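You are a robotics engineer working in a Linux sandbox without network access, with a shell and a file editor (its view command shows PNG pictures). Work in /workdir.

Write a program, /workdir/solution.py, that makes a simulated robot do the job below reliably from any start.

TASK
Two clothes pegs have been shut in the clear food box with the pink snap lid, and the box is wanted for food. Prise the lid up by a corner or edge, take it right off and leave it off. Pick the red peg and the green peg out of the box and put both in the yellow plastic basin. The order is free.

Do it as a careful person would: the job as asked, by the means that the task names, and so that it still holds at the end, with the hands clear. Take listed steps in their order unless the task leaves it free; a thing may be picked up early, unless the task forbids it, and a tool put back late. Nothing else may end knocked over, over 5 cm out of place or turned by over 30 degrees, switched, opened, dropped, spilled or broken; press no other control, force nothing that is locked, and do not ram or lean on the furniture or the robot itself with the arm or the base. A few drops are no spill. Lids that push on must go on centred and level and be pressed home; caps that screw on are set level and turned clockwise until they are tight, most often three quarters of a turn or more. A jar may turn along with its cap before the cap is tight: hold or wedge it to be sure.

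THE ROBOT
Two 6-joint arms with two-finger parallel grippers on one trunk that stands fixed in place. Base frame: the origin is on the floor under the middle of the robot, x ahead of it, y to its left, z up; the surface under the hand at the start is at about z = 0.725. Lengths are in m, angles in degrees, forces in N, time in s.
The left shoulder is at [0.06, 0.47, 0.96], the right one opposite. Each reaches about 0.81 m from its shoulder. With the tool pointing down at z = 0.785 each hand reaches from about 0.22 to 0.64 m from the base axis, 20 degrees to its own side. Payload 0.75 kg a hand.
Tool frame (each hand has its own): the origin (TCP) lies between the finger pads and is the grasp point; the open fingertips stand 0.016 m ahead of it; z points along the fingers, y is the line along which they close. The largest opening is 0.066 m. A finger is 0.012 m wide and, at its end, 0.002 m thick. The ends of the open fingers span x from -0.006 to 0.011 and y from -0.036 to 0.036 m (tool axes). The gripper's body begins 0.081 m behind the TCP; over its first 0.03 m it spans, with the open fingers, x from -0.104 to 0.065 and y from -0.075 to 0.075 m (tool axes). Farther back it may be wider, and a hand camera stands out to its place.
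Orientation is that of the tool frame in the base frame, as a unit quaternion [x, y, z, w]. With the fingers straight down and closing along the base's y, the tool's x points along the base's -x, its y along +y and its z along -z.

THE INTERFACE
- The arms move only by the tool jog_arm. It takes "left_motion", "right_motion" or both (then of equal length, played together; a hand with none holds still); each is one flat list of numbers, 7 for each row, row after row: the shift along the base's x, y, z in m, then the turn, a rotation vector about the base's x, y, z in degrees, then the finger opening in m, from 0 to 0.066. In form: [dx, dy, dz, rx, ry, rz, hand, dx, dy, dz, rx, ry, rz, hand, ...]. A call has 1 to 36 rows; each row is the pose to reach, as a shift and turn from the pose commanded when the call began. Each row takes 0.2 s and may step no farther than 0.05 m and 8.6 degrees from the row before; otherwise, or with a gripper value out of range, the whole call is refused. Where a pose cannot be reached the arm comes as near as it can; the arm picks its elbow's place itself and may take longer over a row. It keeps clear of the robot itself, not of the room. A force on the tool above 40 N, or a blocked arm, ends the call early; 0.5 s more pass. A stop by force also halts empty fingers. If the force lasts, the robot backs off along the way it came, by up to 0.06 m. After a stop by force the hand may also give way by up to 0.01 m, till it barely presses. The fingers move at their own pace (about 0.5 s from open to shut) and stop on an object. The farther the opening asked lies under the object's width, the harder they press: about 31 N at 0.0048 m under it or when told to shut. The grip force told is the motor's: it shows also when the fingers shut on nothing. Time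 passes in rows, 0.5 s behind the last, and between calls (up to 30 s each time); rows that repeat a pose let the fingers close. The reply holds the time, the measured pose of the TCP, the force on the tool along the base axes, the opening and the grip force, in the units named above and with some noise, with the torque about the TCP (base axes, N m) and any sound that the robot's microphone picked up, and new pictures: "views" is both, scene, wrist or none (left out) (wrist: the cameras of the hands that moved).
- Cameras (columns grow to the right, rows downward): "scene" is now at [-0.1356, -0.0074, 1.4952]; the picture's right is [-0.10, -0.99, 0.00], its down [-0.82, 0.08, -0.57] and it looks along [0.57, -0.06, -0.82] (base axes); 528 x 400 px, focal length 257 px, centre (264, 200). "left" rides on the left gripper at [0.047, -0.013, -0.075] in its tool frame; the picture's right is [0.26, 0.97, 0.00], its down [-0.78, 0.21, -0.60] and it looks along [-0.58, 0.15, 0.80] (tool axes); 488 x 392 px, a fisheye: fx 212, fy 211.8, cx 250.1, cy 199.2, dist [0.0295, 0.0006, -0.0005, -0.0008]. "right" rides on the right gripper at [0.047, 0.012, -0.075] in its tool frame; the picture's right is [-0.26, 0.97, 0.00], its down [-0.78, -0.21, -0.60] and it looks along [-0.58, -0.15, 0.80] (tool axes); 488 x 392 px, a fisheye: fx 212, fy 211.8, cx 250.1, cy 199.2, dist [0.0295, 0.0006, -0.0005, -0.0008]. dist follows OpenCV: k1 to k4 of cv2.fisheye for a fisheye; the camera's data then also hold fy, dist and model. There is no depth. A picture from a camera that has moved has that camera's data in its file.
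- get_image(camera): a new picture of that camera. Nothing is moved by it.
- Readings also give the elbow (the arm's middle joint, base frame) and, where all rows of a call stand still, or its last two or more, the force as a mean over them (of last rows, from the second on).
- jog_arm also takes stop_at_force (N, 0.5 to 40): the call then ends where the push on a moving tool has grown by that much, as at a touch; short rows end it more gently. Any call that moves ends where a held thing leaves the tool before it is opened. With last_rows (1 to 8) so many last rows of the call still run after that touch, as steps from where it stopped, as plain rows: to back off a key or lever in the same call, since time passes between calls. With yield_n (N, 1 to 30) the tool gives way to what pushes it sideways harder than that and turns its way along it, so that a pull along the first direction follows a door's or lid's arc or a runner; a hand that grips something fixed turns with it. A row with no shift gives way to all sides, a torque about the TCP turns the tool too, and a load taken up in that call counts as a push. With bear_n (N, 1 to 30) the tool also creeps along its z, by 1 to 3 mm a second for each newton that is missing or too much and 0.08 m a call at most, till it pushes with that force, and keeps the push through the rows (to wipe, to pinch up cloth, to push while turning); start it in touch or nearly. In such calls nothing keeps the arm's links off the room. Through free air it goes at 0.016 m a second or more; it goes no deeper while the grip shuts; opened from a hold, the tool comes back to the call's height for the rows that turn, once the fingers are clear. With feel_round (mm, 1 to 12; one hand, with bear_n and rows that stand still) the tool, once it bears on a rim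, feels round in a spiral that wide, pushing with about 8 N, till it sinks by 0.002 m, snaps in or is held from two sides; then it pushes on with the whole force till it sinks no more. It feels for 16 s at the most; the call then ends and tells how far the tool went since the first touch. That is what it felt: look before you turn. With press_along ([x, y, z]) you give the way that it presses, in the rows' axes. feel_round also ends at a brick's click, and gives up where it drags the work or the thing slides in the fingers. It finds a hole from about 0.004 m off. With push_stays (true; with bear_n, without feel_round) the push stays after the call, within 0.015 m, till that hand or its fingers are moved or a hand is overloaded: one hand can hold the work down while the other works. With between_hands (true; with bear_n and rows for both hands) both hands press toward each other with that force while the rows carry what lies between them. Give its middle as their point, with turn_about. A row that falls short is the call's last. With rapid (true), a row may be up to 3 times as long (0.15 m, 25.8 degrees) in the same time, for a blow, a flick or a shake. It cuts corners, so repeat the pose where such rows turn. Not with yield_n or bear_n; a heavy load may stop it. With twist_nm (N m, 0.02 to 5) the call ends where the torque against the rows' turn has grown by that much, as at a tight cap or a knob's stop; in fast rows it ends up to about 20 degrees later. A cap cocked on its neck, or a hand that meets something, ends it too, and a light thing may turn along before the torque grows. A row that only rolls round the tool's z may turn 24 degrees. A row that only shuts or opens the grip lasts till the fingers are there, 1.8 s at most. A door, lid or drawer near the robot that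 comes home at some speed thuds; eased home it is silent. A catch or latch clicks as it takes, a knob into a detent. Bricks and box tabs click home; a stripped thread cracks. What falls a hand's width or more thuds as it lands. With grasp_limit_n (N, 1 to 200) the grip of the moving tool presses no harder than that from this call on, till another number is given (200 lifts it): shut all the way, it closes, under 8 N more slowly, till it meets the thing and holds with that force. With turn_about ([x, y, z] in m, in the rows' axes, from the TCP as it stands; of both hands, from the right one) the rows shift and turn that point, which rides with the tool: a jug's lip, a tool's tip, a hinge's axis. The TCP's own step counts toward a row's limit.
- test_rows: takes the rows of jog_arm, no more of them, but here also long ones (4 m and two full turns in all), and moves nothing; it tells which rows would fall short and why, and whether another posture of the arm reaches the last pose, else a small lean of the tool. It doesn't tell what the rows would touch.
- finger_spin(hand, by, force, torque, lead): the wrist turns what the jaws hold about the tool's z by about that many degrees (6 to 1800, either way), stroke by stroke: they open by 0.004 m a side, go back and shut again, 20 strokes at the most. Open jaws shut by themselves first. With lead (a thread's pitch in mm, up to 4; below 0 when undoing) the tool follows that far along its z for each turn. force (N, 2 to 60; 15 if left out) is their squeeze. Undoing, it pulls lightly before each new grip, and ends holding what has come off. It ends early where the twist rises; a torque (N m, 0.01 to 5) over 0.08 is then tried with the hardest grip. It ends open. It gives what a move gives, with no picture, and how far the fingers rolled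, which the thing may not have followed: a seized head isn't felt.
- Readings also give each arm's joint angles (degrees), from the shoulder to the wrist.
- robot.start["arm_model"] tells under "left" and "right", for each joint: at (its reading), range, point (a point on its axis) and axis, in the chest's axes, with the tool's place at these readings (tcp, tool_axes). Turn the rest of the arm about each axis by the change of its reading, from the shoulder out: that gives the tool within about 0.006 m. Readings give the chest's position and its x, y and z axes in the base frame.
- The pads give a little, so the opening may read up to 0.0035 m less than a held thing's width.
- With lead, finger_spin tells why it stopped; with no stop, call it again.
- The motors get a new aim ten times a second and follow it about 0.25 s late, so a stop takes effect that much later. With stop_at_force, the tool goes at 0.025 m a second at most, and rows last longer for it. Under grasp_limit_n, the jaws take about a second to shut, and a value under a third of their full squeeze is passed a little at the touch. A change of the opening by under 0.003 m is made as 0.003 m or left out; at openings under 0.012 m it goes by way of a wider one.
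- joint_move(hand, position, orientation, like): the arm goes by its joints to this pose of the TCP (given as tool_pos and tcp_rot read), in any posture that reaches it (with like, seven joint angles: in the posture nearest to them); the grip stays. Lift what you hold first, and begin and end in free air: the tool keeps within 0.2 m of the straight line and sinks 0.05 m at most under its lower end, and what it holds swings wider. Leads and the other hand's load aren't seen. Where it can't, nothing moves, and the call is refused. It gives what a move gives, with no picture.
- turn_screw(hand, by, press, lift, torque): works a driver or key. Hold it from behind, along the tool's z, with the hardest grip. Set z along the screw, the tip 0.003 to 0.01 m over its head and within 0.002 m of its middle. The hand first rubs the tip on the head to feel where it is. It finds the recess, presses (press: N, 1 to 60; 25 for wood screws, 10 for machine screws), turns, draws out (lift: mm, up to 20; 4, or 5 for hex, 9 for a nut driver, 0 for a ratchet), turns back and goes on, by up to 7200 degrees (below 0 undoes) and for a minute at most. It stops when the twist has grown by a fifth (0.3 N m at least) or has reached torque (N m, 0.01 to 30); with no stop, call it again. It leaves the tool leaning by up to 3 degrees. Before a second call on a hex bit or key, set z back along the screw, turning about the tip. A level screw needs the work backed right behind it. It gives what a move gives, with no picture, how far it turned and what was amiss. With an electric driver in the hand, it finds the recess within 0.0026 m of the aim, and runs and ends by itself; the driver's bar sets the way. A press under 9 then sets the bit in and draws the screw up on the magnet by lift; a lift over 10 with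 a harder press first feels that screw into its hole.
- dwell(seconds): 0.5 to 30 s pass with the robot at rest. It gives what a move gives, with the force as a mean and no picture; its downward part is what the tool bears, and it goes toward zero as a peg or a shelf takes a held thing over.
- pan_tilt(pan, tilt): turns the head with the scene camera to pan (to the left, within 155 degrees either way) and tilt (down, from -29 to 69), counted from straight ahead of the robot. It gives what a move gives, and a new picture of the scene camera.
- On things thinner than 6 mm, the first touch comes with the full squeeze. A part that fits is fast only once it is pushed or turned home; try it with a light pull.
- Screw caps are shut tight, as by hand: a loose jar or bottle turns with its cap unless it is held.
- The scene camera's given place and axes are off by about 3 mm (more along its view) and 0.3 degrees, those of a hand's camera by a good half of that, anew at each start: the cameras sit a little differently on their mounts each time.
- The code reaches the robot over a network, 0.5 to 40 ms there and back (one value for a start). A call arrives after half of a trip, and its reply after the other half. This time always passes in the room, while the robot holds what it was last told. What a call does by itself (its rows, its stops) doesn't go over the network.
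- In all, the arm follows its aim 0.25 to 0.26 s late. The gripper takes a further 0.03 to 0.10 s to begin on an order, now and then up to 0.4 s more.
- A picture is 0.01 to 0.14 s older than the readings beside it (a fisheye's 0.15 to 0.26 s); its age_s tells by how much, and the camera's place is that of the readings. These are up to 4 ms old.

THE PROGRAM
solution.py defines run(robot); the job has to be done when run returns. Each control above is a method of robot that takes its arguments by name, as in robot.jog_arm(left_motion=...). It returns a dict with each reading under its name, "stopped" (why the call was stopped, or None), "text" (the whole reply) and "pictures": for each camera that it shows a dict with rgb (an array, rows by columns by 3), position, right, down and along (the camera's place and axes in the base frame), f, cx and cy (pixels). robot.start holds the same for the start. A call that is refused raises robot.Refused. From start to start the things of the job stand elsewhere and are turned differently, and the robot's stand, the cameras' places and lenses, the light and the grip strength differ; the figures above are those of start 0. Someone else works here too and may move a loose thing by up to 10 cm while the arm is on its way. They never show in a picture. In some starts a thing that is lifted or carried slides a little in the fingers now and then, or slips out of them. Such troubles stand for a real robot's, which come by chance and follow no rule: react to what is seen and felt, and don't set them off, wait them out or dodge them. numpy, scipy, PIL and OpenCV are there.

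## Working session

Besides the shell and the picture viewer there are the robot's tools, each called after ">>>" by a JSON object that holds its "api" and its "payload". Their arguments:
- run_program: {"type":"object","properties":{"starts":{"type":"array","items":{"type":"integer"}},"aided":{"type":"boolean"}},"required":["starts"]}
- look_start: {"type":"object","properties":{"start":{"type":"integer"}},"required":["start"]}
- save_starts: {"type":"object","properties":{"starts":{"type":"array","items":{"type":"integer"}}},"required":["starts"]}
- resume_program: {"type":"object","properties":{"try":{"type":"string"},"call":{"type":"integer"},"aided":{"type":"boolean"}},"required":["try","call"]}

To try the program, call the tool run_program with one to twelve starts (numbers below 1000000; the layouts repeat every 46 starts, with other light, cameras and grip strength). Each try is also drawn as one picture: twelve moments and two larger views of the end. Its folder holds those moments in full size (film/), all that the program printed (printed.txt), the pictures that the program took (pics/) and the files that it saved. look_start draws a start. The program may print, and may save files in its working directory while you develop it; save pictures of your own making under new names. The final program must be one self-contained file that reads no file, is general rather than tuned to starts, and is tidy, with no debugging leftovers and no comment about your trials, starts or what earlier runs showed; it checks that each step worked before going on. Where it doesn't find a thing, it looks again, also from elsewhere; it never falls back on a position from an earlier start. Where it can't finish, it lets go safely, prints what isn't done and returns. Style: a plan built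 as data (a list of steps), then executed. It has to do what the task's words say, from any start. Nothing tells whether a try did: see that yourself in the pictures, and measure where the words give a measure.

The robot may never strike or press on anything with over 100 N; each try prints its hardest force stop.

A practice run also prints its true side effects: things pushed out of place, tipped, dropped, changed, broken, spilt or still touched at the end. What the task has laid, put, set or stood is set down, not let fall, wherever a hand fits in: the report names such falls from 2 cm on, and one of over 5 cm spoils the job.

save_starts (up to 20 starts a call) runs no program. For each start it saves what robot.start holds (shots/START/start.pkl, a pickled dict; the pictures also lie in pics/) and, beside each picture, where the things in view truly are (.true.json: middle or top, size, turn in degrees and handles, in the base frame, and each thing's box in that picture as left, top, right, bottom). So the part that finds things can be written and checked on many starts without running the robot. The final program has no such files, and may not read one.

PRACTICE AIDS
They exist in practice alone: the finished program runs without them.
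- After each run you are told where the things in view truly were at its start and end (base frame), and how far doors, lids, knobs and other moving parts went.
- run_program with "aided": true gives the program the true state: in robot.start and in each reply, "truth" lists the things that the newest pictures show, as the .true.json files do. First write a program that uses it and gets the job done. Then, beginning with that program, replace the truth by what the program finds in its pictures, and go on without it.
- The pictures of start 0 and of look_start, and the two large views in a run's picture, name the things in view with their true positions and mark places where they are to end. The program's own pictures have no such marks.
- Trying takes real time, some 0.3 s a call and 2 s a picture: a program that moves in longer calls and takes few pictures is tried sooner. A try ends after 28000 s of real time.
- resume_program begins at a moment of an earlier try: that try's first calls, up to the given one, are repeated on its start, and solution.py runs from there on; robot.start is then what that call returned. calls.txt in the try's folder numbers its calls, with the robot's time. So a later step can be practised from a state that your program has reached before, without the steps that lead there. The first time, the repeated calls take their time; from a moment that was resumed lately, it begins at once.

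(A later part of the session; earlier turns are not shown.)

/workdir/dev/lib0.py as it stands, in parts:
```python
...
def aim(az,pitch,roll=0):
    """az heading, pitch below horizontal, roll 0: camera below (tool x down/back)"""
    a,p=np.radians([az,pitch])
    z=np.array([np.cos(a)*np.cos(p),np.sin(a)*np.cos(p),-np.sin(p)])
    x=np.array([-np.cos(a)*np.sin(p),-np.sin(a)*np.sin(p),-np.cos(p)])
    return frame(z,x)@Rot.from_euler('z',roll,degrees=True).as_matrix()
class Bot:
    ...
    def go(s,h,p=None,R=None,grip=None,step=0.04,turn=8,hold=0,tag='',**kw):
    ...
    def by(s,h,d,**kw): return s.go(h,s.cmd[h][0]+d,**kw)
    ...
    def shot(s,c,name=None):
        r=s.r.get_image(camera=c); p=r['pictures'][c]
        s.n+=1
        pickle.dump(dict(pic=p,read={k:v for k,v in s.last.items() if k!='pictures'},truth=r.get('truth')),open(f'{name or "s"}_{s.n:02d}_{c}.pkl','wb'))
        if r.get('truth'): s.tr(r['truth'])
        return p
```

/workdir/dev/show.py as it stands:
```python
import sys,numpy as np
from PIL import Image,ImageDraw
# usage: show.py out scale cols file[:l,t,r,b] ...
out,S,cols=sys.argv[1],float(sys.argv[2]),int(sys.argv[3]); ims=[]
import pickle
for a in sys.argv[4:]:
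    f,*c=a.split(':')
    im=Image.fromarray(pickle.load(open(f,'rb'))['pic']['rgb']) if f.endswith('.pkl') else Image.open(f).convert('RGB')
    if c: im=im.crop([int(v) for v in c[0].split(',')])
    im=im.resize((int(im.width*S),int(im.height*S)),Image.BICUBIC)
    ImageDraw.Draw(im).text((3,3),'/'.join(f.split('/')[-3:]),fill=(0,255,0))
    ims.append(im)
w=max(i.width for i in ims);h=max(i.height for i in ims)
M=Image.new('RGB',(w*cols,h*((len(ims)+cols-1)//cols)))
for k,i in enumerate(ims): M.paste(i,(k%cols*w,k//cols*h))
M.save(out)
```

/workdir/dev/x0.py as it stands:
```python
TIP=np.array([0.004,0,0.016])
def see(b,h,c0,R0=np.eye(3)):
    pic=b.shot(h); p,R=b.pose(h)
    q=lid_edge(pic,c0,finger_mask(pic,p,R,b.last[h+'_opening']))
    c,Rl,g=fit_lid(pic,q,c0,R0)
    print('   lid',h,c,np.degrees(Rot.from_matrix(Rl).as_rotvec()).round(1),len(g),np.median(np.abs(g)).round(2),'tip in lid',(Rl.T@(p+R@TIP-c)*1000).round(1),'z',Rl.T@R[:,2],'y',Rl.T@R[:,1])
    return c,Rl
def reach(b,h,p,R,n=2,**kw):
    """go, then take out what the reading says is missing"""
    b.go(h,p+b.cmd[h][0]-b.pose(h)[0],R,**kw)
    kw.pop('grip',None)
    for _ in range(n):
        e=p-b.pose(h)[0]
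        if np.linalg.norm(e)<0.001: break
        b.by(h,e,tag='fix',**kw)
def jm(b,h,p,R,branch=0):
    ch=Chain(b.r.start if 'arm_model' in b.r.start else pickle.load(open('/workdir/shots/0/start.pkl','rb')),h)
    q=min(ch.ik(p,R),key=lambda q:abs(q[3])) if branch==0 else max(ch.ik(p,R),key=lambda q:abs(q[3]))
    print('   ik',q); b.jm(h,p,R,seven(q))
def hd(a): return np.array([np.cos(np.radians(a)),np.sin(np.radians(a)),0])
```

```bash
cd /workdir; cat > dev/pr.sh <<'E'
grep -v -e 'clothes peg' -e 'joints allow' "$1/printed.txt" | uniq | awk '!(/^       /&&seen[$0]++)' | cut -c1-${2:-260}
E
chmod +x dev/pr.sh; R=runs/005_start0; dev/pr.sh $R; ls $R/*.pkl; python3 dev/show.py dev/o.png 2.4 3 $R/s_0{1,2,3,5,6}_left.pkl:120,20,380,260 $R/s_10_left.pkl:120,20,380,260
```

```text
   ik [ 51.1041  23.1671 143.4535   6.5282 -66.6573 -91.5744]
[3.6] jm left p [0.3522 0.1423 0.8843] err [ 1.2036 -0.2036 -1.7   ] rerr [0.3 0.3 0.2] F [5.2, -3.0, 6.6] T [0.33, 0.3, -0.12] op 0.066 0.0 q [51.1, 23.3, 0.0, 143.2, 6.8, -66.1, -91.6] 
       food box [0.45, 0.02, 0.789] 90.0 0 [0.76, 0.817]
       lid [0.45, 0.02, 0.816] 90.0 0 [0.811, 0.821]
[4.9]  left p [0.3519 0.1426 0.884 ] err [ 0.9036  0.0964 -2.    ] rerr [0.5 0.2 0.1] F [3.7, -2.6, 6.6] T [0.25, 0.27, -0.11] op 0.035 0.1 q [51.2, 23.3, 0.0, 143.3, 7.0, -66.2, -92.0] 
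   lid left [0.4659 0.0185 0.8095] [ 1.5 -0.5  0.4] 230 0.15 tip in lid [-98.7 118.3  69.5] z [ 0.6916 -0.7018 -0.1708] y [ 0.1344 -0.1073  0.9851]
[5.9]  left p [0.3749 0.1209 0.8416] err [-4.5288  1.3731 -4.546 ] rerr [ 0.8  0.7 -0.2] F [-5.5, 4.1, 9.7] T [0.25, 0.29, 0.11] op 0.035 0.0 q [50.4, 33.7, 0.0, 135.0, 6.2, -67.0, -92.8] 
[6.7] fix left p [0.3813 0.1204 0.8427] err [-3.5613  2.1498 -5.992 ] rerr [ 0.7  0.4 -0.2] F [-6.5, 6.1, 6.1] T [-0.33, -0.22, 0.11] op 0.035 0.0 q [49.5, 33.9, 0.0, 134.0, 5.4, -66.5, -92.8] 
[7.4] fix left p [0.3809 0.1203 0.8417] err [-2.9937  2.8265 -8.4379] rerr [ 1.   0.6 -0.2] F [-4.9, 6.0, 2.0] T [-0.27, -0.25, 0.0] op 0.035 0.1 q [49.5, 33.9, 0.0, 134.0, 5.3, -66.2, -92.8] 
   lid left [0.4659 0.0172 0.8103] [ 1.5 -0.9  2.4] 280 0.18 tip in lid [-66.6  98.5  26.9] z [ 0.665  -0.7203 -0.1972] y [ 0.1341 -0.1446  0.9804]
[8.2]  left p [0.3894 0.1032 0.8193] err [-3.8731  2.1864 -3.3106] rerr [ 1.   0.8 -0.1] F [-3.3, 5.9, 9.1] T [0.27, 0.27, -0.14] op 0.035 0.2 q [51.8, 39.6, 0.0, 128.5, 10.0, -66.6, -94.1] 
[8.9] fix left p [0.3902 0.1026 0.8137] err [-3.9525  0.9463 -3.7833] rerr [ 1.   0.7 -0. ] F [-5.2, 5.1, 10.3] T [0.28, 0.37, 0.07] op 0.035 0.0 q [51.8, 40.9, 0.0, 127.9, 10.1, -67.5, -94.1] 
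[9.6] fix left p [0.391  0.1029 0.8145] err [-3.2319  0.0062 -3.456 ] rerr [ 0.8  0.4 -0. ] F [-2.0, 0.0, 7.7] T [0.28, 0.3, 0.1] op 0.035 0.0 q [51.6, 41.0, 0.0, 127.8, 9.9, -67.8, -94.1] 
   lid left [0.4669 0.0173 0.8123] [ 1.4 -0.8 -0.5] 346 0.19 tip in lid [-62.3  77.4  -1.8] z [ 0.7288 -0.6585 -0.1878] y [ 0.1347 -0.1311  0.9822]
[11.2]  left p [0.4065 0.0985 0.8153] err [-3.6058  2.3108 -4.2875] rerr [0.9 0.4 0.2] F [-6.8, 6.2, 7.9] T [-0.25, -0.24, 0.09] op 0.035 0.0 q [48.3, 41.3, 0.0, 125.3, 3.7, -65.3, -92.9] 
       food box [0.451, 0.019, 0.789] 89.0 0 [0.76, 0.817]
       lid [0.451, 0.019, 0.816] 89.0 0 [0.811, 0.821]
[11.9] fix left p [0.4076 0.0968 0.8156] err [-2.8798  2.9153 -4.8189] rerr [0.9 0.4 0.2] F [-5.7, 8.1, 8.3] T [-0.23, -0.31, -0.1] op 0.035 0.0 q [48.3, 41.3, 0.0, 124.9, 3.7, -65.0, -92.9] 
       food box [0.452, 0.018, 0.789] 89.0 0 [0.76, 0.817]
       lid [0.452, 0.018, 0.816] 89.0 0 [0.811, 0.821]
[12.6] fix left p [0.4069 0.0964 0.8147] err [-2.8537  3.1199 -6.2503] rerr [1.  0.6 0.2] F [-4.9, 7.5, 6.1] T [-0.23, -0.28, -0.13] op 0.035 0.0 q [48.5, 41.3, 0.0, 124.9, 4.0, -64.8, -92.9] 
   lid left [0.4675 0.0141 0.8114] [ 1.7 -0.7 -1.6] 362 0.26 tip in lid [-48.7  72.7  -1.4] z [ 0.7103 -0.6782 -0.1885] y [ 0.135  -0.1315  0.9821]
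[14.5]  left p [0.407  0.0947 0.8159] err [-2.7537  1.4199 -5.0503] rerr [ 0.7  0.5 -0.3] F [-4.5, 3.0, 6.1] T [-0.11, -0.15, 0.09] op 0.0096 30.8 q [48.3, 41.3, 0.0, 124.7, 3.1, -64.8, -92.5] 
       food box [0.456, 0.014, 0.789] 90.0 0 [0.76, 0.817]
       lid [0.456, 0.014, 0.816] 90.0 0 [0.811, 0.821]
   lid left [0.4721 0.0097 0.8089] [ 3.6 -0.3 -7.4] 230 0.25 tip in lid [-60.7  69.4  -0.3] z [ 0.7721 -0.6153 -0.1589] y [ 0.1368 -0.0833  0.9871]
[16.2]  left p [0.4073 0.0947 0.8159] err [ -2.4537   1.4199 -13.0503] rerr [ 1.   0.7 -0.4] F [1.0, -0.5, -8.4] T [-0.51, -0.61, 0.04] op 0.0096 30.9 q [48.3, 41.2, 0.0, 124.7, 3.0, -64.3, -92.5] 
   lid left [0.4714 0.0106 0.8089] [ 3.6 -0.4 -3.9] 230 0.19 tip in lid [-55.3  72.3  -0.5] z [ 0.7311 -0.6625 -0.1633] y [ 0.1344 -0.0947  0.9864]
[17.9]  left p [0.4078 0.095  0.819 ] err [ -1.9537   1.7199 -17.9503] rerr [1.4 1.4 0. ] F [5.8, -5.4, -12.8] T [-0.4, -0.35, -0.09] op 0.0094 31.0 q [48.4, 40.1, 0.0, 124.9, 3.6, -62.7, -92.6] 
       food box [0.456, 0.014, 0.79] 90.0 1 [0.76, 0.82]
       lid [0.457, 0.014, 0.818] 90.0 1 [0.811, 0.824]
   lid left [0.4757 0.0083 0.8123] [ 2.4  0.6 -0.5] 230 0.14 tip in lid [-54.8  78.   -0.4] z [ 0.6973 -0.6943 -0.1782] y [ 0.1226 -0.1294  0.984 ]
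[19.5]  left p [0.4075 0.0956 0.8264] err [ -2.2537   2.3199 -18.5503] rerr [1.3 1.4 0.1] F [6.3, -6.5, -14.6] T [-0.33, -0.31, -0.05] op 0.0091 31.0 q [48.4, 38.6, 0.0, 125.5, 3.7, -61.8, -92.6] 
       food box [0.455, 0.016, 0.793] 90.0 4 [0.758, 0.828]
       lid [0.457, 0.015, 0.821] 90.0 4 [0.809, 0.833]
   lid left [0.4763 0.0084 0.8172] [ 3.   2.8 -2. ] 231 0.11 tip in lid [-57.8  77.1  -0.9] z [ 0.7221 -0.6765 -0.1445] y [ 0.0899 -0.1153  0.9893]
[21.1]  left p [0.4077 0.0952 0.8335] err [ -2.0537   1.9199 -19.4503] rerr [1.4 1.6 0.1] F [6.1, -6.0, -14.3] T [-0.33, -0.3, -0.01] op 0.0089 30.6 q [48.4, 37.1, 0.0, 125.8, 3.7, -60.5, -92.7] 
       food box [0.454, 0.017, 0.797] 90.0 7 [0.757, 0.836]
       lid [0.457, 0.015, 0.824] 90.0 7 [0.808, 0.84]
   lid left [0.4761 0.0085 0.8191] [ 5.5  4.7 -2.1] 233 0.14 tip in lid [-57.7  76.9  -1. ] z [ 0.7256 -0.6817 -0.0935] y [ 0.0584 -0.0745  0.9955]
       lid [0.457, 0.015, 0.824] 90.0 7 [0.808, 0.841]
runs/005_start0/s_01_left.pkl
runs/005_start0/s_02_left.pkl
runs/005_start0/s_03_left.pkl
runs/005_start0/s_04_scene.pkl
runs/005_start0/s_05_left.pkl
runs/005_start0/s_06_left.pkl
runs/005_start0/s_07_left.pkl
runs/005_start0/s_08_left.pkl
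runs/005_start0/s_09_left.pkl
runs/005_start0/s_10_left.pkl
runs/005_start0/s_11_scene.pkl
```

View /workdir/dev/o.png

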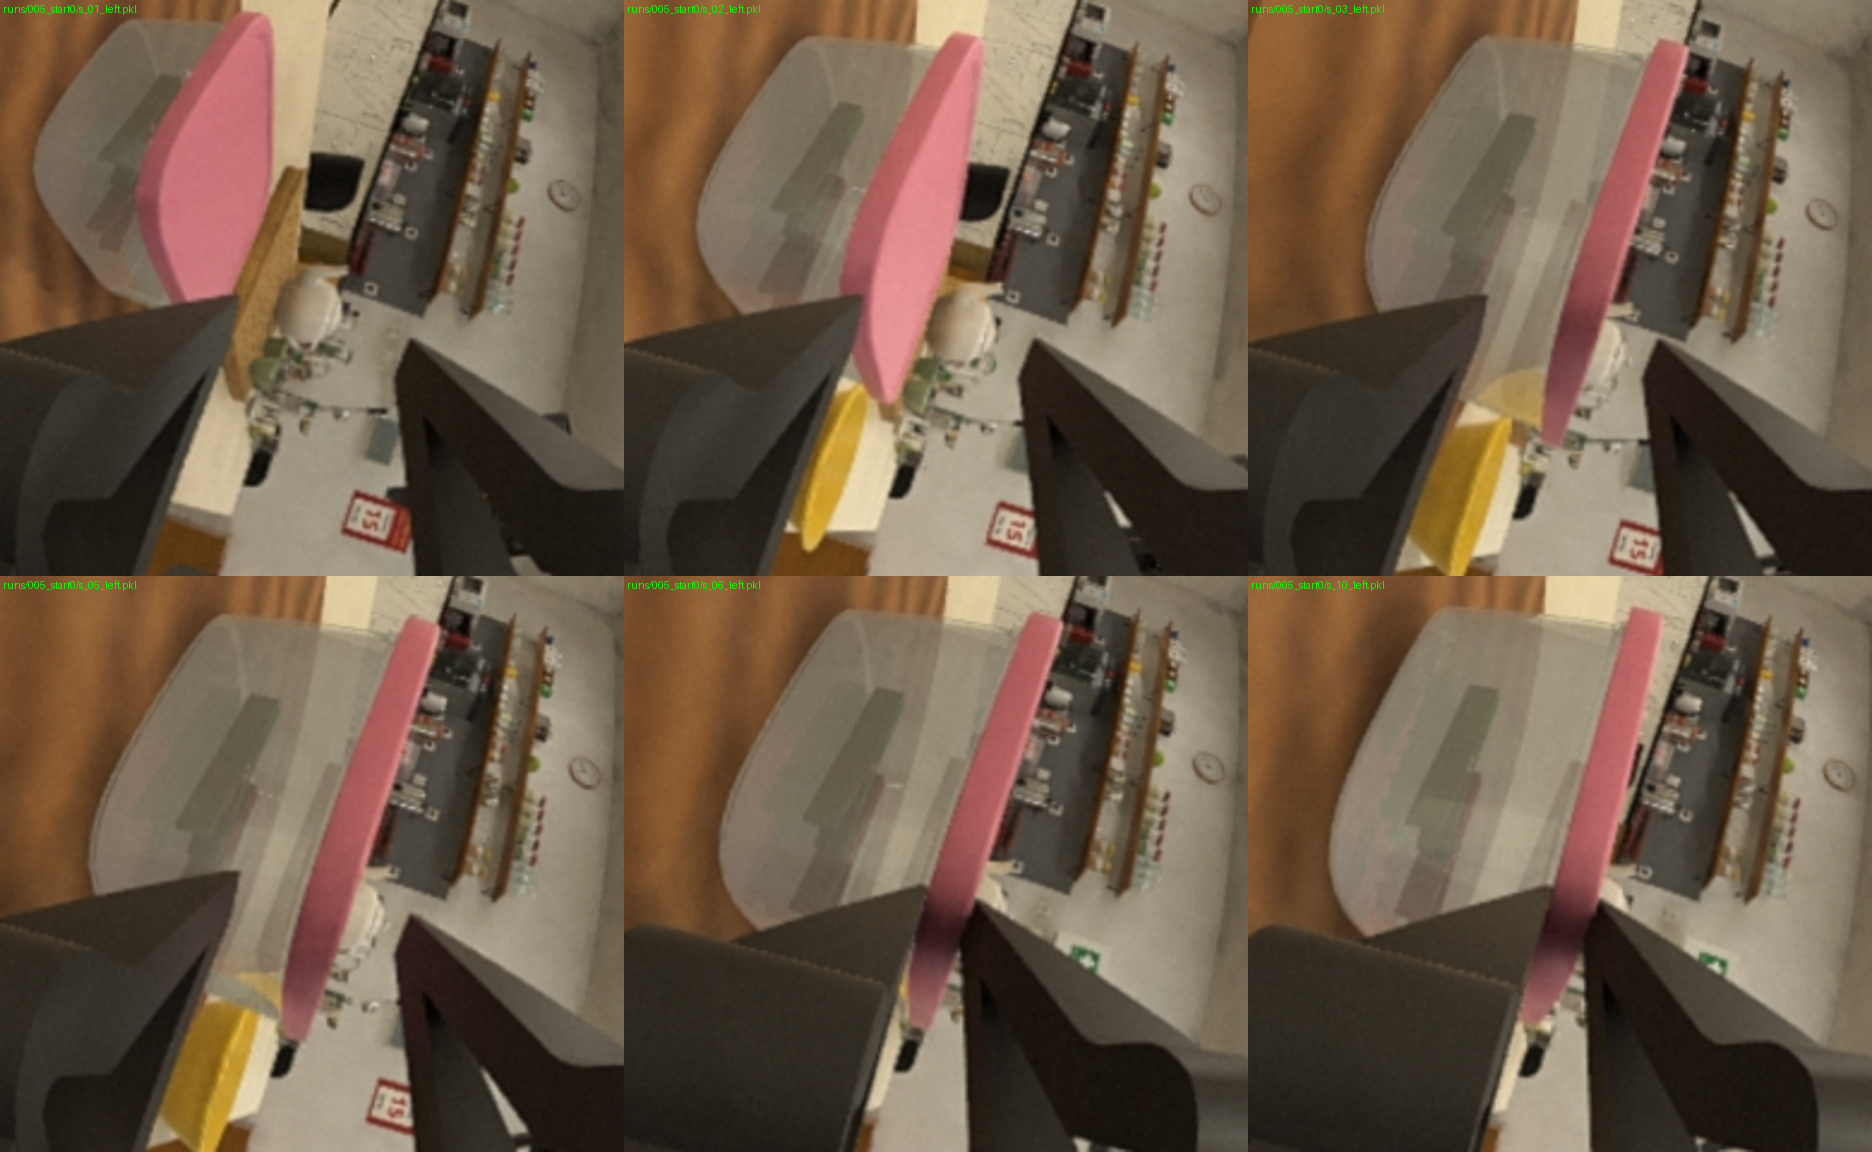

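```bash
cd /workdir; cat runs/005_start0/calls.txt | tr '\n' ';'; cat > dev/e3.py <<'E'
def run(robot):
    b=Bot(robot); b.grip['left']=0.0
    c=np.array([0.456,0.014,0.816])
    Rg=aim(48,65,0);spot=np.array([0.012,-0.025,0.005])
    jm(b,'right',c+spot+[-0.02,-0.02,0.09],Rg)
    cl,Rl=see(b,'right',c)
    reach(b,'right',cl+Rl@(spot+[0,0,0.01])-Rg@TIP,Rg,grip=0.0,n=1)
    b.go('right',hold=9,bear_n=12,press_along=[0,0,-1],push_stays=True)
    print(b.last['text'])
    b.shot('right')
    for k in range(8):
        b.by('left',[0,0,0.008],step=0.002)
        print('      R',b.last['right_tool_pos'],b.last['right_wrist_force'])
        b.shot('left')
    b.shot('scene')
E
cat dev/lib0.py dev/kin0.py dev/vis0.py dev/x0.py dev/e3.py > solution.py
```

```text
1 3.6 s joint_move;2 4.9 s jog_arm;3 4.9 s get_image;4 5.9 s jog_arm;5 6.7 s jog_arm;6 7.4 s jog_arm;7 7.4 s get_image;8 8.2 s jog_arm;9 8.9 s jog_arm;10 9.6 s jog_arm;11 9.6 s get_image;12 9.7 s get_image;13 11.2 s jog_arm;14 11.9 s jog_arm;15 12.6 s jog_arm;16 12.7 s get_image;17 14.5 s jog_arm;18 14.5 s get_image;19 16.2 s jog_arm;20 16.2 s get_image;21 17.9 s jog_arm;22 17.9 s get_image;23 19.5 s jog_arm;24 19.5 s get_image;25 21.1 s jog_arm;26 21.1 s get_image;27 21.2 s get_image;
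```

>>> {"api": "resume_program", "payload": {"try": "runs/005_start0", "call": 17, "aided": true}}

```text
start 0: the program ran to its end; ended at 33 s after 23 calls; force stops 0; side effects: food box was pushed out of place; food box/cap is still touched; picture: runs/006_start0/film.png
truly, at the start (base frame, m): food box middle [0.45, 0.02, 0.789], turned 90.0 degrees; plastic basin middle [0.364, -0.228, 0.751], turned -159.0 degrees; lid middle [0.45, 0.02, 0.816], turned 90.0 degrees; round chopping board middle [0.47, 0.02, 0.742], turned 90.0 degrees; clothes peg middle [0.651, 0.214, 0.73], turned 90.0 degrees; clothes peg jaw middle [0.651, 0.225, 0.73], turned to -0.0 degrees (shut 0.0, open 26.0)
truly, at the end (base frame, m): food box middle [0.454, 0.025, 0.803], turned 92.0 degrees; clothes peg middle [0.444, 0.02, 0.785], turned 91.0 degrees; plastic basin middle [0.364, -0.228, 0.751], turned -159.0 degrees; clothes peg middle [0.466, 0.042, 0.784], turned 92.0 degrees; lid middle [0.459, 0.021, 0.83], turned 92.0 degrees; clothes peg jaw middle [0.443, 0.031, 0.787], turned to -0.0 degrees (shut 0.0, open 26.0); clothes peg jaw middle [0.465, 0.053, 0.786], turned to -0.0 degrees (shut 0.0, open 26.0); round chopping board middle [0.47, 0.02, 0.742], turned 90.0 degrees
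truly, parts that move: clothes peg jaw turns from 0 (shut) to 26 (open) degrees: -0 at the start, -0 to -0 on the way, -0 at the end; clothes peg jaw turns from 0 (shut) to 26 (open) degrees: -0 at the start, -0 to -0 on the way, -0 at the end; clothes peg jaw turns from 0 (shut) to 26 (open) degrees: -0 at the start, -0 to -0 on the way, -0 at the end; clothes peg jaw turns from 0 (shut) to 26 (open) degrees: -0 at the start, -0 to -0 on the way, -0 at the end; clothes peg jaw turns from 0 (shut) to 26 (open) degrees: -0 at the start, -0 to -0 on the way, -0 at the end; clothes peg jaw turns from 0 (shut) to 26 (open) degrees: -0 at the start, -0 to -0 on the way, -0 at the end; clothes peg jaw turns from 0 (shut) to 26 (open) degrees: -0 at the start, -0 to -0 on the way, -0 at the end; clothes peg jaw turns from 0 (shut) to 26 (open) degrees: -0 at the start, -0 to -0 on the way, -0 at the end
.0, 35.1, 0.0, 126.7, 3.5, -57.7, -92.5] 
     extra {"left joints allow a turn about the tool's z of": [80.0, -260.0]}
       food box [0.456, 0.023, 0.798] 92.0 9 [0.757, 0.839]
       clothes peg [0.446, 0.016, 0.779] 91.0 9 [0.77, 0.789]
       clothes peg [0.469, 0.038, 0.778] 92.0 9 [0.768, 0.788]
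       lid [0.459, 0.02, 0.825] 92.0 9 [0.806, 0.844]
      R [0.4767, 0.0081, 0.8456] [0.0, 0.5, 17.0]
       food box [0.456, 0.023, 0.798] 92.0 9 [0.757, 0.839]
       clothes peg [0.446, 0.016, 0.779] 91.0 9 [0.77, 0.789]
       clothes peg [0.469, 0.038, 0.778] 92.0 9 [0.768, 0.788]
       lid [0.459, 0.02, 0.825] 92.0 9 [0.806, 0.844]
[31.0]  left p [0.4068 0.0995 0.8432] err [  0.    4.5 -28.6] rerr [1.9 2.7 0.6] F [10.0, -9.5, -25.6] T [-0.29, -0.1, 0.13] op 0.0086 31.1 q [48.0, 33.6, 0.0, 127.2, 3.6, -56.2, -92.5] 
     extra {"left joints allow a turn about the tool's z of": [80.0, -260.0]}
       food box [0.454, 0.024, 0.801] 92.0 11 [0.756, 0.845]
       clothes peg [0.444, 0.019, 0.782] 91.0 11 [0.771, 0.793]
       clothes peg [0.467, 0.041, 0.781] 92.0 11 [0.77, 0.792]
       lid [0.459, 0.021, 0.828] 92.0 11 [0.805, 0.851]
      R [0.4762, 0.0093, 0.8472] [-1.9, -1.2, 16.5]
       food box [0.454, 0.024, 0.801] 92.0 11 [0.756, 0.845]
       clothes peg [0.444, 0.019, 0.782] 91.0 11 [0.771, 0.793]
       clothes peg [0.467, 0.041, 0.781] 92.0 11 [0.77, 0.792]
       lid [0.459, 0.021, 0.828] 92.0 11 [0.805, 0.851]
[32.5]  left p [0.4075 0.0989 0.8494] err [  0.7   3.9 -30.4] rerr [2.1 2.8 0.7] F [10.2, -11.5, -25.5] T [-0.29, -0.08, 0.21] op 0.0086 30.9 q [48.0, 32.4, 0.0, 127.3, 3.7, -54.9, -92.5] 
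     extra {"left joints allow a turn about the tool's z of": [80.0, -260.0]}
       food box [0.454, 0.025, 0.803] 92.0 13 [0.755, 0.852]
       clothes peg [0.444, 0.02, 0.785] 91.0 13 [0.773, 0.796]
       clothes peg [0.466, 0.042, 0.784] 92.0 13 [0.772, 0.795]
       lid [0.459, 0.021, 0.83] 92.0 13 [0.803, 0.857]
      R [0.4764, 0.0091, 0.8488] [-2.2, 0.0, 17.0]
       food box [0.454, 0.025, 0.803] 92.0 13 [0.755, 0.852]
       clothes peg [0.444, 0.02, 0.785] 91.0 13 [0.773, 0.796]
       clothes peg [0.466, 0.042, 0.784] 92.0 13 [0.772, 0.795]
       lid [0.459, 0.021, 0.83] 92.0 13 [0.803, 0.857]
       food box [0.454, 0.025, 0.803] 92.0 13 [0.755, 0.852]
       clothes peg [0.444, 0.02, 0.785] 91.0 13 [0.773, 0.796]
       clothes peg [0.466, 0.042, 0.784] 92.0 13 [0.772, 0.795]
       lid [0.459, 0.021, 0.83] 92.0 13 [0.803, 0.857]
```

```bash
cd /workdir; R=runs/006_start0; dev/pr.sh $R 200 | grep -v -e '^left_' -e '^right_' -e '^chest' -e 'food box'; python3 dev/show.py dev/o.png 1.5 3 $R/s_0{1,2}_right.pkl $R/s_10_left.pkl  $R/s_11_scene.pkl:100,50,450,300
```

```text
   ik [48.6323 33.2306 73.5004 -0.3566 48.3117  0.76  ]
[15.8] jm right p [ 0.4447 -0.0369  0.9017] err [-3.3 -5.9 -9.3] rerr [-1.2  1.1 -0.2] F [-12.1, -16.7, -0.7] T [-0.3, 0.27, -0.03] op 0.066 0.2 q [48.5, 33.4, 0.0, 74.5, -0.4, 48.8, 0.8] 
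       lid [0.456, 0.014, 0.816] 90.0 0 [0.811, 0.821]
   lid right [0.461  0.0265 0.8156] [ 1.7  1.7 -1.9] 370 0.47 tip in lid [-14.5 -59.7  71.3] z [ 0.2832  0.2751 -0.9188] y [-0.7629  0.6452 -0.042 ]
[16.9]  right p [ 0.4711 -0.001   0.8452] err [-2.6685 -5.2065 -9.7629] rerr [-1.1  0.9 -0. ] F [-16.5, -18.5, 0.5] T [0.22, -0.32, 0.1] op 0.0 23.2 q [48.9, 46.6, 0.0, 61.7, -0.5, 48.1, 1.1] 
[17.6] fix right p [ 0.472  -0.0002  0.8454] err [ -1.1371  -3.7129 -10.0258] rerr [-0.9  0.8  0. ] F [-8.1, -10.8, 1.7] T [0.05, -0.2, 0.08] op 0.0 23.4 q [48.9, 46.8, 0.0, 61.3, -0.5, 48.1, 1.1] 
[20.1]  right p [0.4761 0.0042 0.84  ] err [  2.9629   0.6871 -15.4258] rerr [ 0.5 -0.6 -0.1] F [3.2, 3.7, 16.1] T [-0.49, 0.52, 0.01] op 0.0 23.2 q [48.9, 47.4, 0.0, 62.0, -0.6, 44.9, 1.1] 
       lid [0.459, 0.016, 0.816] 90.0 0 [0.811, 0.821]
clock: 20.1
head pan, tilt: [-5.9, 55.3]
[21.6]  left p [0.4096 0.0969 0.8158] err [ 2.8  1.9 -8. ] rerr [0.1 0.3 0.6] F [5.2, -3.8, -11.0] T [-0.48, -0.53, 0.07] op 0.0096 31.7 q [48.1, 41.1, 0.0, 124.7, 3.5, -64.1, -92.6] 
       lid [0.459, 0.017, 0.816] 90.0 0 [0.811, 0.821]
      R [0.4764, 0.0044, 0.84] [3.5, 2.7, 15.6]
[23.3]  left p [0.4092 0.0976 0.8161] err [  2.4   2.6 -15.7] rerr [0.8 1.  0.6] F [8.8, -8.1, -17.5] T [-0.46, -0.44, 0.17] op 0.0096 30.8 q [48.0, 40.4, 0.0, 124.9, 3.5, -62.7, -92.6] 
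       lid [0.459, 0.017, 0.816] 91.0 0 [0.811, 0.821]
      R [0.4764, 0.0052, 0.8404] [2.3, 2.9, 15.4]
[24.8]  left p [0.4082 0.0991 0.8187] err [  1.4   4.1 -21.1] rerr [1.4 1.6 0.6] F [8.3, -9.5, -20.8] T [-0.37, -0.32, 0.16] op 0.0096 31.3 q [48.0, 39.3, 0.0, 125.5, 3.5, -61.3, -92.6] 
       lid [0.459, 0.019, 0.817] 91.0 1 [0.811, 0.824]
      R [0.4758, 0.0068, 0.8407] [6.1, 7.5, 14.8]
[26.4]  left p [0.4077 0.099  0.8241] err [  0.9   4.  -23.7] rerr [1.6 2.1 0.6] F [8.4, -8.7, -21.8] T [-0.4, -0.26, 0.05] op 0.0094 30.9 q [48.0, 37.9, 0.0, 125.9, 3.5, -59.9, -92.5] 
       lid [0.459, 0.02, 0.82] 91.0 4 [0.809, 0.83]
      R [0.4763, 0.0074, 0.8423] [5.9, 6.5, 15.9]
[27.9]  left p [0.4077 0.0989 0.8306] err [  0.9   3.9 -25.2] rerr [1.7 2.1 0.6] F [9.3, -9.4, -23.3] T [-0.39, -0.26, 0.06] op 0.0091 30.8 q [48.0, 36.5, 0.0, 126.3, 3.5, -58.9, -92.5] 
       lid [0.459, 0.02, 0.822] 92.0 6 [0.808, 0.837]
      R [0.4765, 0.0078, 0.844] [1.1, 0.3, 15.9]
[29.4]  left p [0.4076 0.0989 0.8372] err [  0.8   3.9 -26.6] rerr [1.8 2.3 0.5] F [10.2, -9.4, -22.9] T [-0.36, -0.27, 0.0] op 0.0089 30.9 q [48.0, 35.1, 0.0, 126.7, 3.5, -57.7, -92.5] 
       lid [0.459, 0.02, 0.825] 92.0 9 [0.806, 0.844]
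      R [0.4767, 0.0081, 0.8456] [0.0, 0.5, 17.0]
[31.0]  left p [0.4068 0.0995 0.8432] err [  0.    4.5 -28.6] rerr [1.9 2.7 0.6] F [10.0, -9.5, -25.6] T [-0.29, -0.1, 0.13] op 0.0086 31.1 q [48.0, 33.6, 0.0, 127.2, 3.6, -56.2, -92.5] 
       lid [0.459, 0.021, 0.828] 92.0 11 [0.805, 0.851]
      R [0.4762, 0.0093, 0.8472] [-1.9, -1.2, 16.5]
[32.5]  left p [0.4075 0.0989 0.8494] err [  0.7   3.9 -30.4] rerr [2.1 2.8 0.7] F [10.2, -11.5, -25.5] T [-0.29, -0.08, 0.21] op 0.0086 30.9 q [48.0, 32.4, 0.0, 127.3, 3.7, -54.9, -92.5] 
       lid [0.459, 0.021, 0.83] 92.0 13 [0.803, 0.857]
      R [0.4764, 0.0091, 0.8488] [-2.2, 0.0, 17.0]
```

View /workdir/dev/o.png

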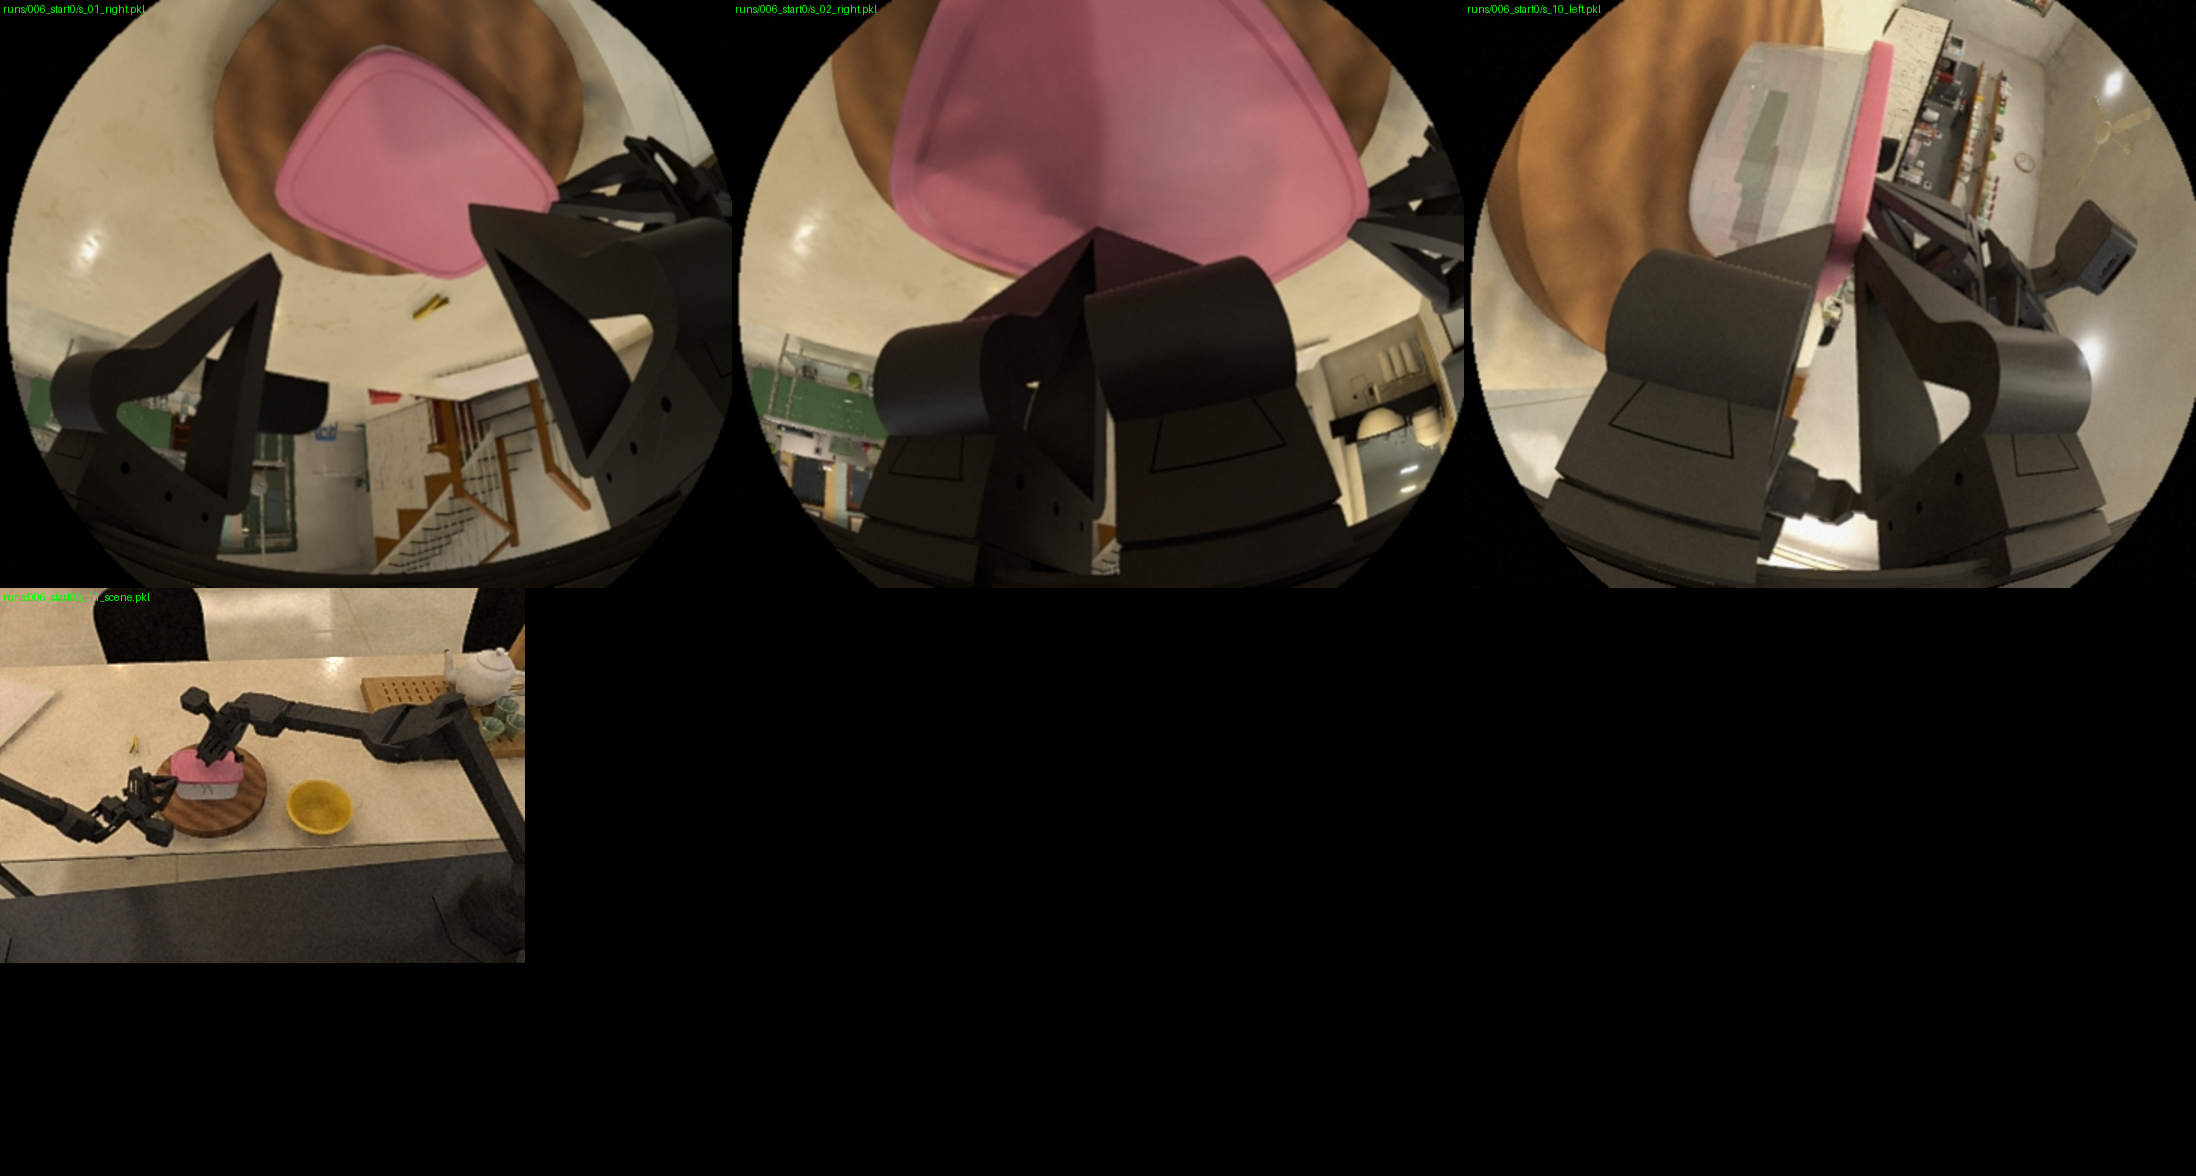

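```bash
cd /workdir; sed -i 's/spot=np.array(\[0.012,-0.025,0.005\])/spot=np.array([-0.005,0.02,0.005])/; s/bear_n=12/bear_n=25/; s/Rg=aim(48,65,0)/Rg=aim(50,60,0)/' dev/e3.py; cat dev/lib0.py dev/kin0.py dev/vis0.py dev/x0.py dev/e3.py > solution.py
```

```text
(no output)
```

>>> {"api": "resume_program", "payload": {"try": "runs/005_start0", "call": 17, "aided": true}}

```text
start 0: the program ran to its end; ended at 32 s after 23 calls; force stops 1, the hardest at 40 N; side effects: food box/cap is still touched; picture: runs/007_start0/film.png
truly, at the start (base frame, m): food box middle [0.45, 0.02, 0.789], turned 90.0 degrees; plastic basin middle [0.364, -0.228, 0.751], turned -159.0 degrees; lid middle [0.45, 0.02, 0.816], turned 90.0 degrees; round chopping board middle [0.47, 0.02, 0.742], turned 90.0 degrees; clothes peg middle [0.651, 0.214, 0.73], turned 90.0 degrees; clothes peg jaw middle [0.651, 0.225, 0.73], turned to -0.0 degrees (shut 0.0, open 26.0)
truly, at the end (base frame, m): food box middle [0.463, 0.032, 0.79], turned 93.0 degrees; clothes peg middle [0.456, 0.025, 0.771], turned 93.0 degrees; plastic basin middle [0.364, -0.228, 0.751], turned -159.0 degrees; clothes peg middle [0.478, 0.047, 0.77], turned 94.0 degrees; lid middle [0.464, 0.032, 0.817], turned 93.0 degrees; clothes peg jaw middle [0.477, 0.057, 0.77], turned to -0.0 degrees (shut 0.0, open 26.0); clothes peg jaw middle [0.455, 0.035, 0.771], turned to -0.0 degrees (shut 0.0, open 26.0); round chopping board middle [0.47, 0.02, 0.742], turned 90.0 degrees
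truly, parts that move: clothes peg jaw turns from 0 (shut) to 26 (open) degrees: -0 at the start, -0 to -0 on the way, -0 at the end; clothes peg jaw turns from 0 (shut) to 26 (open) degrees: -0 at the start, -0 to -0 on the way, -0 at the end; clothes peg jaw turns from 0 (shut) to 26 (open) degrees: -0 at the start, -0 to -0 on the way, -0 at the end; clothes peg jaw turns from 0 (shut) to 26 (open) degrees: -0 at the start, -0 to -0 on the way, -0 at the end; clothes peg jaw turns from 0 (shut) to 26 (open) degrees: -0 at the start, -0 to -0 on the way, -0 at the end; clothes peg jaw turns from 0 (shut) to 26 (open) degrees: -0 at the start, -0 to -0 on the way, -0 at the end; clothes peg jaw turns from 0 (shut) to 26 (open) degrees: -0 at the start, -0 to -0 on the way, -0 at the end; clothes peg jaw turns from 0 (shut) to 26 (open) degrees: -0 at the start, -0 to -0 on the way, -0 at the end
dings are from after the stop); the commanded pose is now the measured one'}
       food box [0.464, 0.031, 0.789] 93.0 1 [0.76, 0.818]
       clothes peg [0.457, 0.023, 0.77] 93.0 1 [0.764, 0.776]
       clothes peg [0.479, 0.045, 0.77] 94.0 1 [0.764, 0.776]
       lid [0.464, 0.031, 0.817] 93.0 1 [0.811, 0.822]
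      R [0.459, 0.0597, 0.8414] [2.5, 2.7, 1.8]
       food box [0.464, 0.031, 0.789] 93.0 1 [0.76, 0.818]
       clothes peg [0.457, 0.023, 0.77] 93.0 1 [0.764, 0.776]
       clothes peg [0.479, 0.045, 0.77] 94.0 1 [0.764, 0.776]
       lid [0.464, 0.031, 0.817] 93.0 1 [0.811, 0.822]
[30.8]  left p [0.4103 0.1093 0.8184] err [-0.2  0.7 -7.3] rerr [ 0.1  0.1 -0. ] F [7.5, -7.2, -13.8] T [-0.43, -0.45, 0.02] op 0.0098 30.8 q [47.3, 37.1, 0.0, 126.8, 4.3, -57.4, -92.8] 
     extra {"left joints allow a turn about the tool's z of": [80.0, -260.0], 'stops so far': '1, the hardest at 40 N'}
       food box [0.464, 0.032, 0.789] 93.0 1 [0.76, 0.819]
       clothes peg [0.457, 0.024, 0.77] 93.0 1 [0.764, 0.776]
       clothes peg [0.479, 0.046, 0.77] 94.0 1 [0.764, 0.776]
       lid [0.464, 0.031, 0.817] 93.0 1 [0.811, 0.823]
      R [0.4587, 0.0601, 0.8418] [2.3, 2.4, 1.7]
       food box [0.464, 0.032, 0.789] 93.0 1 [0.76, 0.819]
       clothes peg [0.457, 0.024, 0.77] 93.0 1 [0.764, 0.776]
       clothes peg [0.479, 0.046, 0.77] 94.0 1 [0.764, 0.776]
       lid [0.464, 0.031, 0.817] 93.0 1 [0.811, 0.823]
[32.3]  left p [0.4097 0.11   0.8198] err [ -0.8   1.4 -13.9] rerr [0.6 0.8 0.1] F [6.0, -8.2, -17.8] T [-0.43, -0.37, 0.04] op 0.0101 31.1 q [47.3, 36.2, 0.0, 127.0, 4.3, -56.0, -92.7] 
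     extra {"left joints allow a turn about the tool's z of": [80.0, -260.0], 'stops so far': '1, the hardest at 40 N'}
       food box [0.463, 0.032, 0.79] 93.0 1 [0.76, 0.82]
       clothes peg [0.456, 0.025, 0.771] 93.0 1 [0.765, 0.777]
       clothes peg [0.478, 0.047, 0.77] 94.0 1 [0.764, 0.777]
       lid [0.464, 0.032, 0.817] 93.0 1 [0.811, 0.824]
      R [0.4584, 0.0608, 0.8425] [1.5, 2.4, 1.6]
       food box [0.463, 0.032, 0.79] 93.0 1 [0.76, 0.82]
       clothes peg [0.456, 0.025, 0.771] 93.0 1 [0.765, 0.777]
       clothes peg [0.478, 0.047, 0.77] 94.0 1 [0.764, 0.777]
       lid [0.464, 0.032, 0.817] 93.0 1 [0.811, 0.824]
       food box [0.463, 0.032, 0.79] 93.0 1 [0.76, 0.82]
       clothes peg [0.456, 0.025, 0.771] 93.0 1 [0.765, 0.777]
       clothes peg [0.478, 0.047, 0.77] 94.0 1 [0.764, 0.777]
       lid [0.464, 0.032, 0.817] 93.0 1 [0.811, 0.824]
```

```bash
cd /workdir; R=$(ls -d runs/* | tail -1); dev/pr.sh $R 260 | grep -v -e '^left_' -e '^right_' -e '^chest' 
```

```text
   ik [53.0381 35.4889 71.1293 -2.2054 43.4786  4.1821]
[15.9] jm right p [0.4274 0.0084 0.9007] err [ -3.6  -5.6 -10.3] rerr [-1.3  1.1 -0.4] F [-11.2, -18.1, -0.5] T [-0.25, 0.35, -0.09] op 0.066 0.2 q [52.9, 35.7, 0.0, 72.2, -2.1, 43.9, 4.4] 
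       food box [0.456, 0.014, 0.789] 90.0 0 [0.76, 0.817]
       lid [0.456, 0.014, 0.816] 90.0 0 [0.811, 0.821]
   lid right [0.4583 0.0252 0.8113] [ 2.4 -0.1 -2.1] 487 0.44 tip in lid [-27.7 -11.6  74. ] z [ 0.2931  0.3354 -0.8953] y [-0.7848  0.6193 -0.0249]
[17.1]  right p [0.4523 0.0422 0.8428] err [ -2.3476  -4.6633 -10.5073] rerr [-1.1  0.9 -0.1] F [-15.7, -20.3, 0.9] T [0.25, -0.26, 0.07] op 0.0 23.2 q [53.0, 48.8, 0.0, 59.5, -2.2, 43.2, 4.3] 
[17.8] fix right p [0.453  0.0427 0.8427] err [ -0.3952  -3.2266 -10.8147] rerr [-0.9  0.8 -0. ] F [6.8, 8.4, 3.0] T [-0.28, 0.07, 0.01] op 0.0 22.5 q [53.0, 49.1, 0.0, 59.1, -2.2, 43.3, 4.3] 
[20.3]  right p [0.4604 0.0508 0.8401] err [  7.0048   4.8734 -13.4147] rerr [ 2.1 -2.   0. ] F [-1.8, -2.8, 26.0] T [-0.63, 0.5, 0.01] op 0.0 23.2 q [53.0, 49.4, 0.0, 60.4, -2.9, 37.4, 4.7] 
       food box [0.464, 0.021, 0.789] 91.0 0 [0.76, 0.817]
       lid [0.464, 0.021, 0.816] 91.0 0 [0.811, 0.821]
clock: 20.3
head pan, tilt: [-5.9, 55.3]
[21.9]  left p [0.4139 0.1015 0.815 ] err [ 7.1  6.5 -8.8] rerr [0.1 0.5 1.7] F [6.7, -1.0, -10.7] T [-0.43, -0.54, 0.07] op 0.0096 31.7 q [47.6, 41.2, 0.0, 124.7, 4.1, -64.2, -92.6] 
       food box [0.465, 0.022, 0.788] 92.0 0 [0.76, 0.817]
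       lid [0.465, 0.022, 0.816] 92.0 0 [0.811, 0.821]
      R [0.4612, 0.0516, 0.84] [-3.9, -6.1, 28.6]
[23.4]  left p [0.4144 0.1026 0.8155] err [  7.6   7.6 -16.3] rerr [0.8 1.2 1.9] F [9.2, -4.9, -17.8] T [-0.38, -0.4, 0.19] op 0.0096 31.5 q [47.5, 40.4, 0.0, 125.0, 4.2, -62.6, -92.6] 
       food box [0.466, 0.024, 0.788] 92.0 0 [0.76, 0.817]
       lid [0.466, 0.024, 0.816] 92.0 0 [0.811, 0.821]
      R [0.4618, 0.0534, 0.8402] [-2.5, -5.5, 29.4]
[24.9]  left p [0.4134 0.1054 0.8159] err [  6.6  10.4 -23.9] rerr [1.6 2.  2. ] F [12.7, -6.4, -24.1] T [-0.4, -0.48, 0.09] op 0.0096 31.1 q [47.4, 39.4, 0.0, 125.6, 4.2, -61.2, -92.6] 
       food box [0.466, 0.027, 0.789] 93.0 0 [0.76, 0.817]
       lid [0.466, 0.027, 0.816] 93.0 0 [0.811, 0.821]
      R [0.4608, 0.056, 0.8402] [-6.7, -11.1, 29.3]
[26.5]  left p [0.4117 0.1074 0.8167] err [  4.9  12.4 -31.1] rerr [2.3 2.8 2. ] F [13.9, -7.2, -29.4] T [-0.38, -0.48, 0.15] op 0.0098 31.2 q [47.3, 38.5, 0.0, 126.2, 4.3, -59.8, -92.7] 
       food box [0.465, 0.029, 0.789] 93.0 0 [0.76, 0.817]
       lid [0.465, 0.029, 0.816] 93.0 0 [0.811, 0.821]
      R [0.4597, 0.058, 0.8403] [-12.0, -14.1, 29.3]
[28.0]  left p [0.4106 0.1084 0.8174] err [  3.8  13.4 -38.4] rerr [3.  3.5 2.1] F [15.7, -7.9, -33.7] T [-0.34, -0.36, -0.02] op 0.0098 30.8 q [47.3, 37.7, 0.0, 126.6, 4.3, -58.5, -92.7] 
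       food box [0.464, 0.031, 0.789] 93.0 1 [0.76, 0.818]
       lid [0.464, 0.031, 0.817] 93.0 1 [0.811, 0.822]
      R [0.4589, 0.0593, 0.8406] [-10.6, -11.4, 31.7]
[29.2]  left p [0.4105 0.1086 0.8177] err [0. 0. 0.] rerr [0. 0. 0.] F [-1.2, -1.4, 1.1] T [0.16, 0.17, 0.03] op 0.0098 31.1 q [47.3, 37.4, 0.0, 126.7, 4.3, -57.8, -92.7] STOP stopped in row 4 (left hand): the force on the tool passed its limit at 40 N (the re
      R [0.459, 0.0597, 0.8414] [2.5, 2.7, 1.8]
[30.8]  left p [0.4103 0.1093 0.8184] err [-0.2  0.7 -7.3] rerr [ 0.1  0.1 -0. ] F [7.5, -7.2, -13.8] T [-0.43, -0.45, 0.02] op 0.0098 30.8 q [47.3, 37.1, 0.0, 126.8, 4.3, -57.4, -92.8] 
       food box [0.464, 0.032, 0.789] 93.0 1 [0.76, 0.819]
       lid [0.464, 0.031, 0.817] 93.0 1 [0.811, 0.823]
      R [0.4587, 0.0601, 0.8418] [2.3, 2.4, 1.7]
[32.3]  left p [0.4097 0.11   0.8198] err [ -0.8   1.4 -13.9] rerr [0.6 0.8 0.1] F [6.0, -8.2, -17.8] T [-0.43, -0.37, 0.04] op 0.0101 31.1 q [47.3, 36.2, 0.0, 127.0, 4.3, -56.0, -92.7] 
       food box [0.463, 0.032, 0.79] 93.0 1 [0.76, 0.82]
       lid [0.464, 0.032, 0.817] 93.0 1 [0.811, 0.824]
      R [0.4584, 0.0608, 0.8425] [1.5, 2.4, 1.6]
```

```bash
cd /workdir; R=runs/006_start0; python3 dev/show.py dev/o.png 6 3 $R/s_01_right.pkl:330,90,430,190 $R/s_02_right.pkl:380,90,480,190 runs/007_start0/s_02_right.pkl:330,30,430,130 runs/005_start0/s_06_left.pkl:200,100,300,200  runs/005_start0/s_05_left.pkl:200,100,300,200 runs/005_start0/s_03_left.pkl:220,20,320,120
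```

```text
(no output)
```

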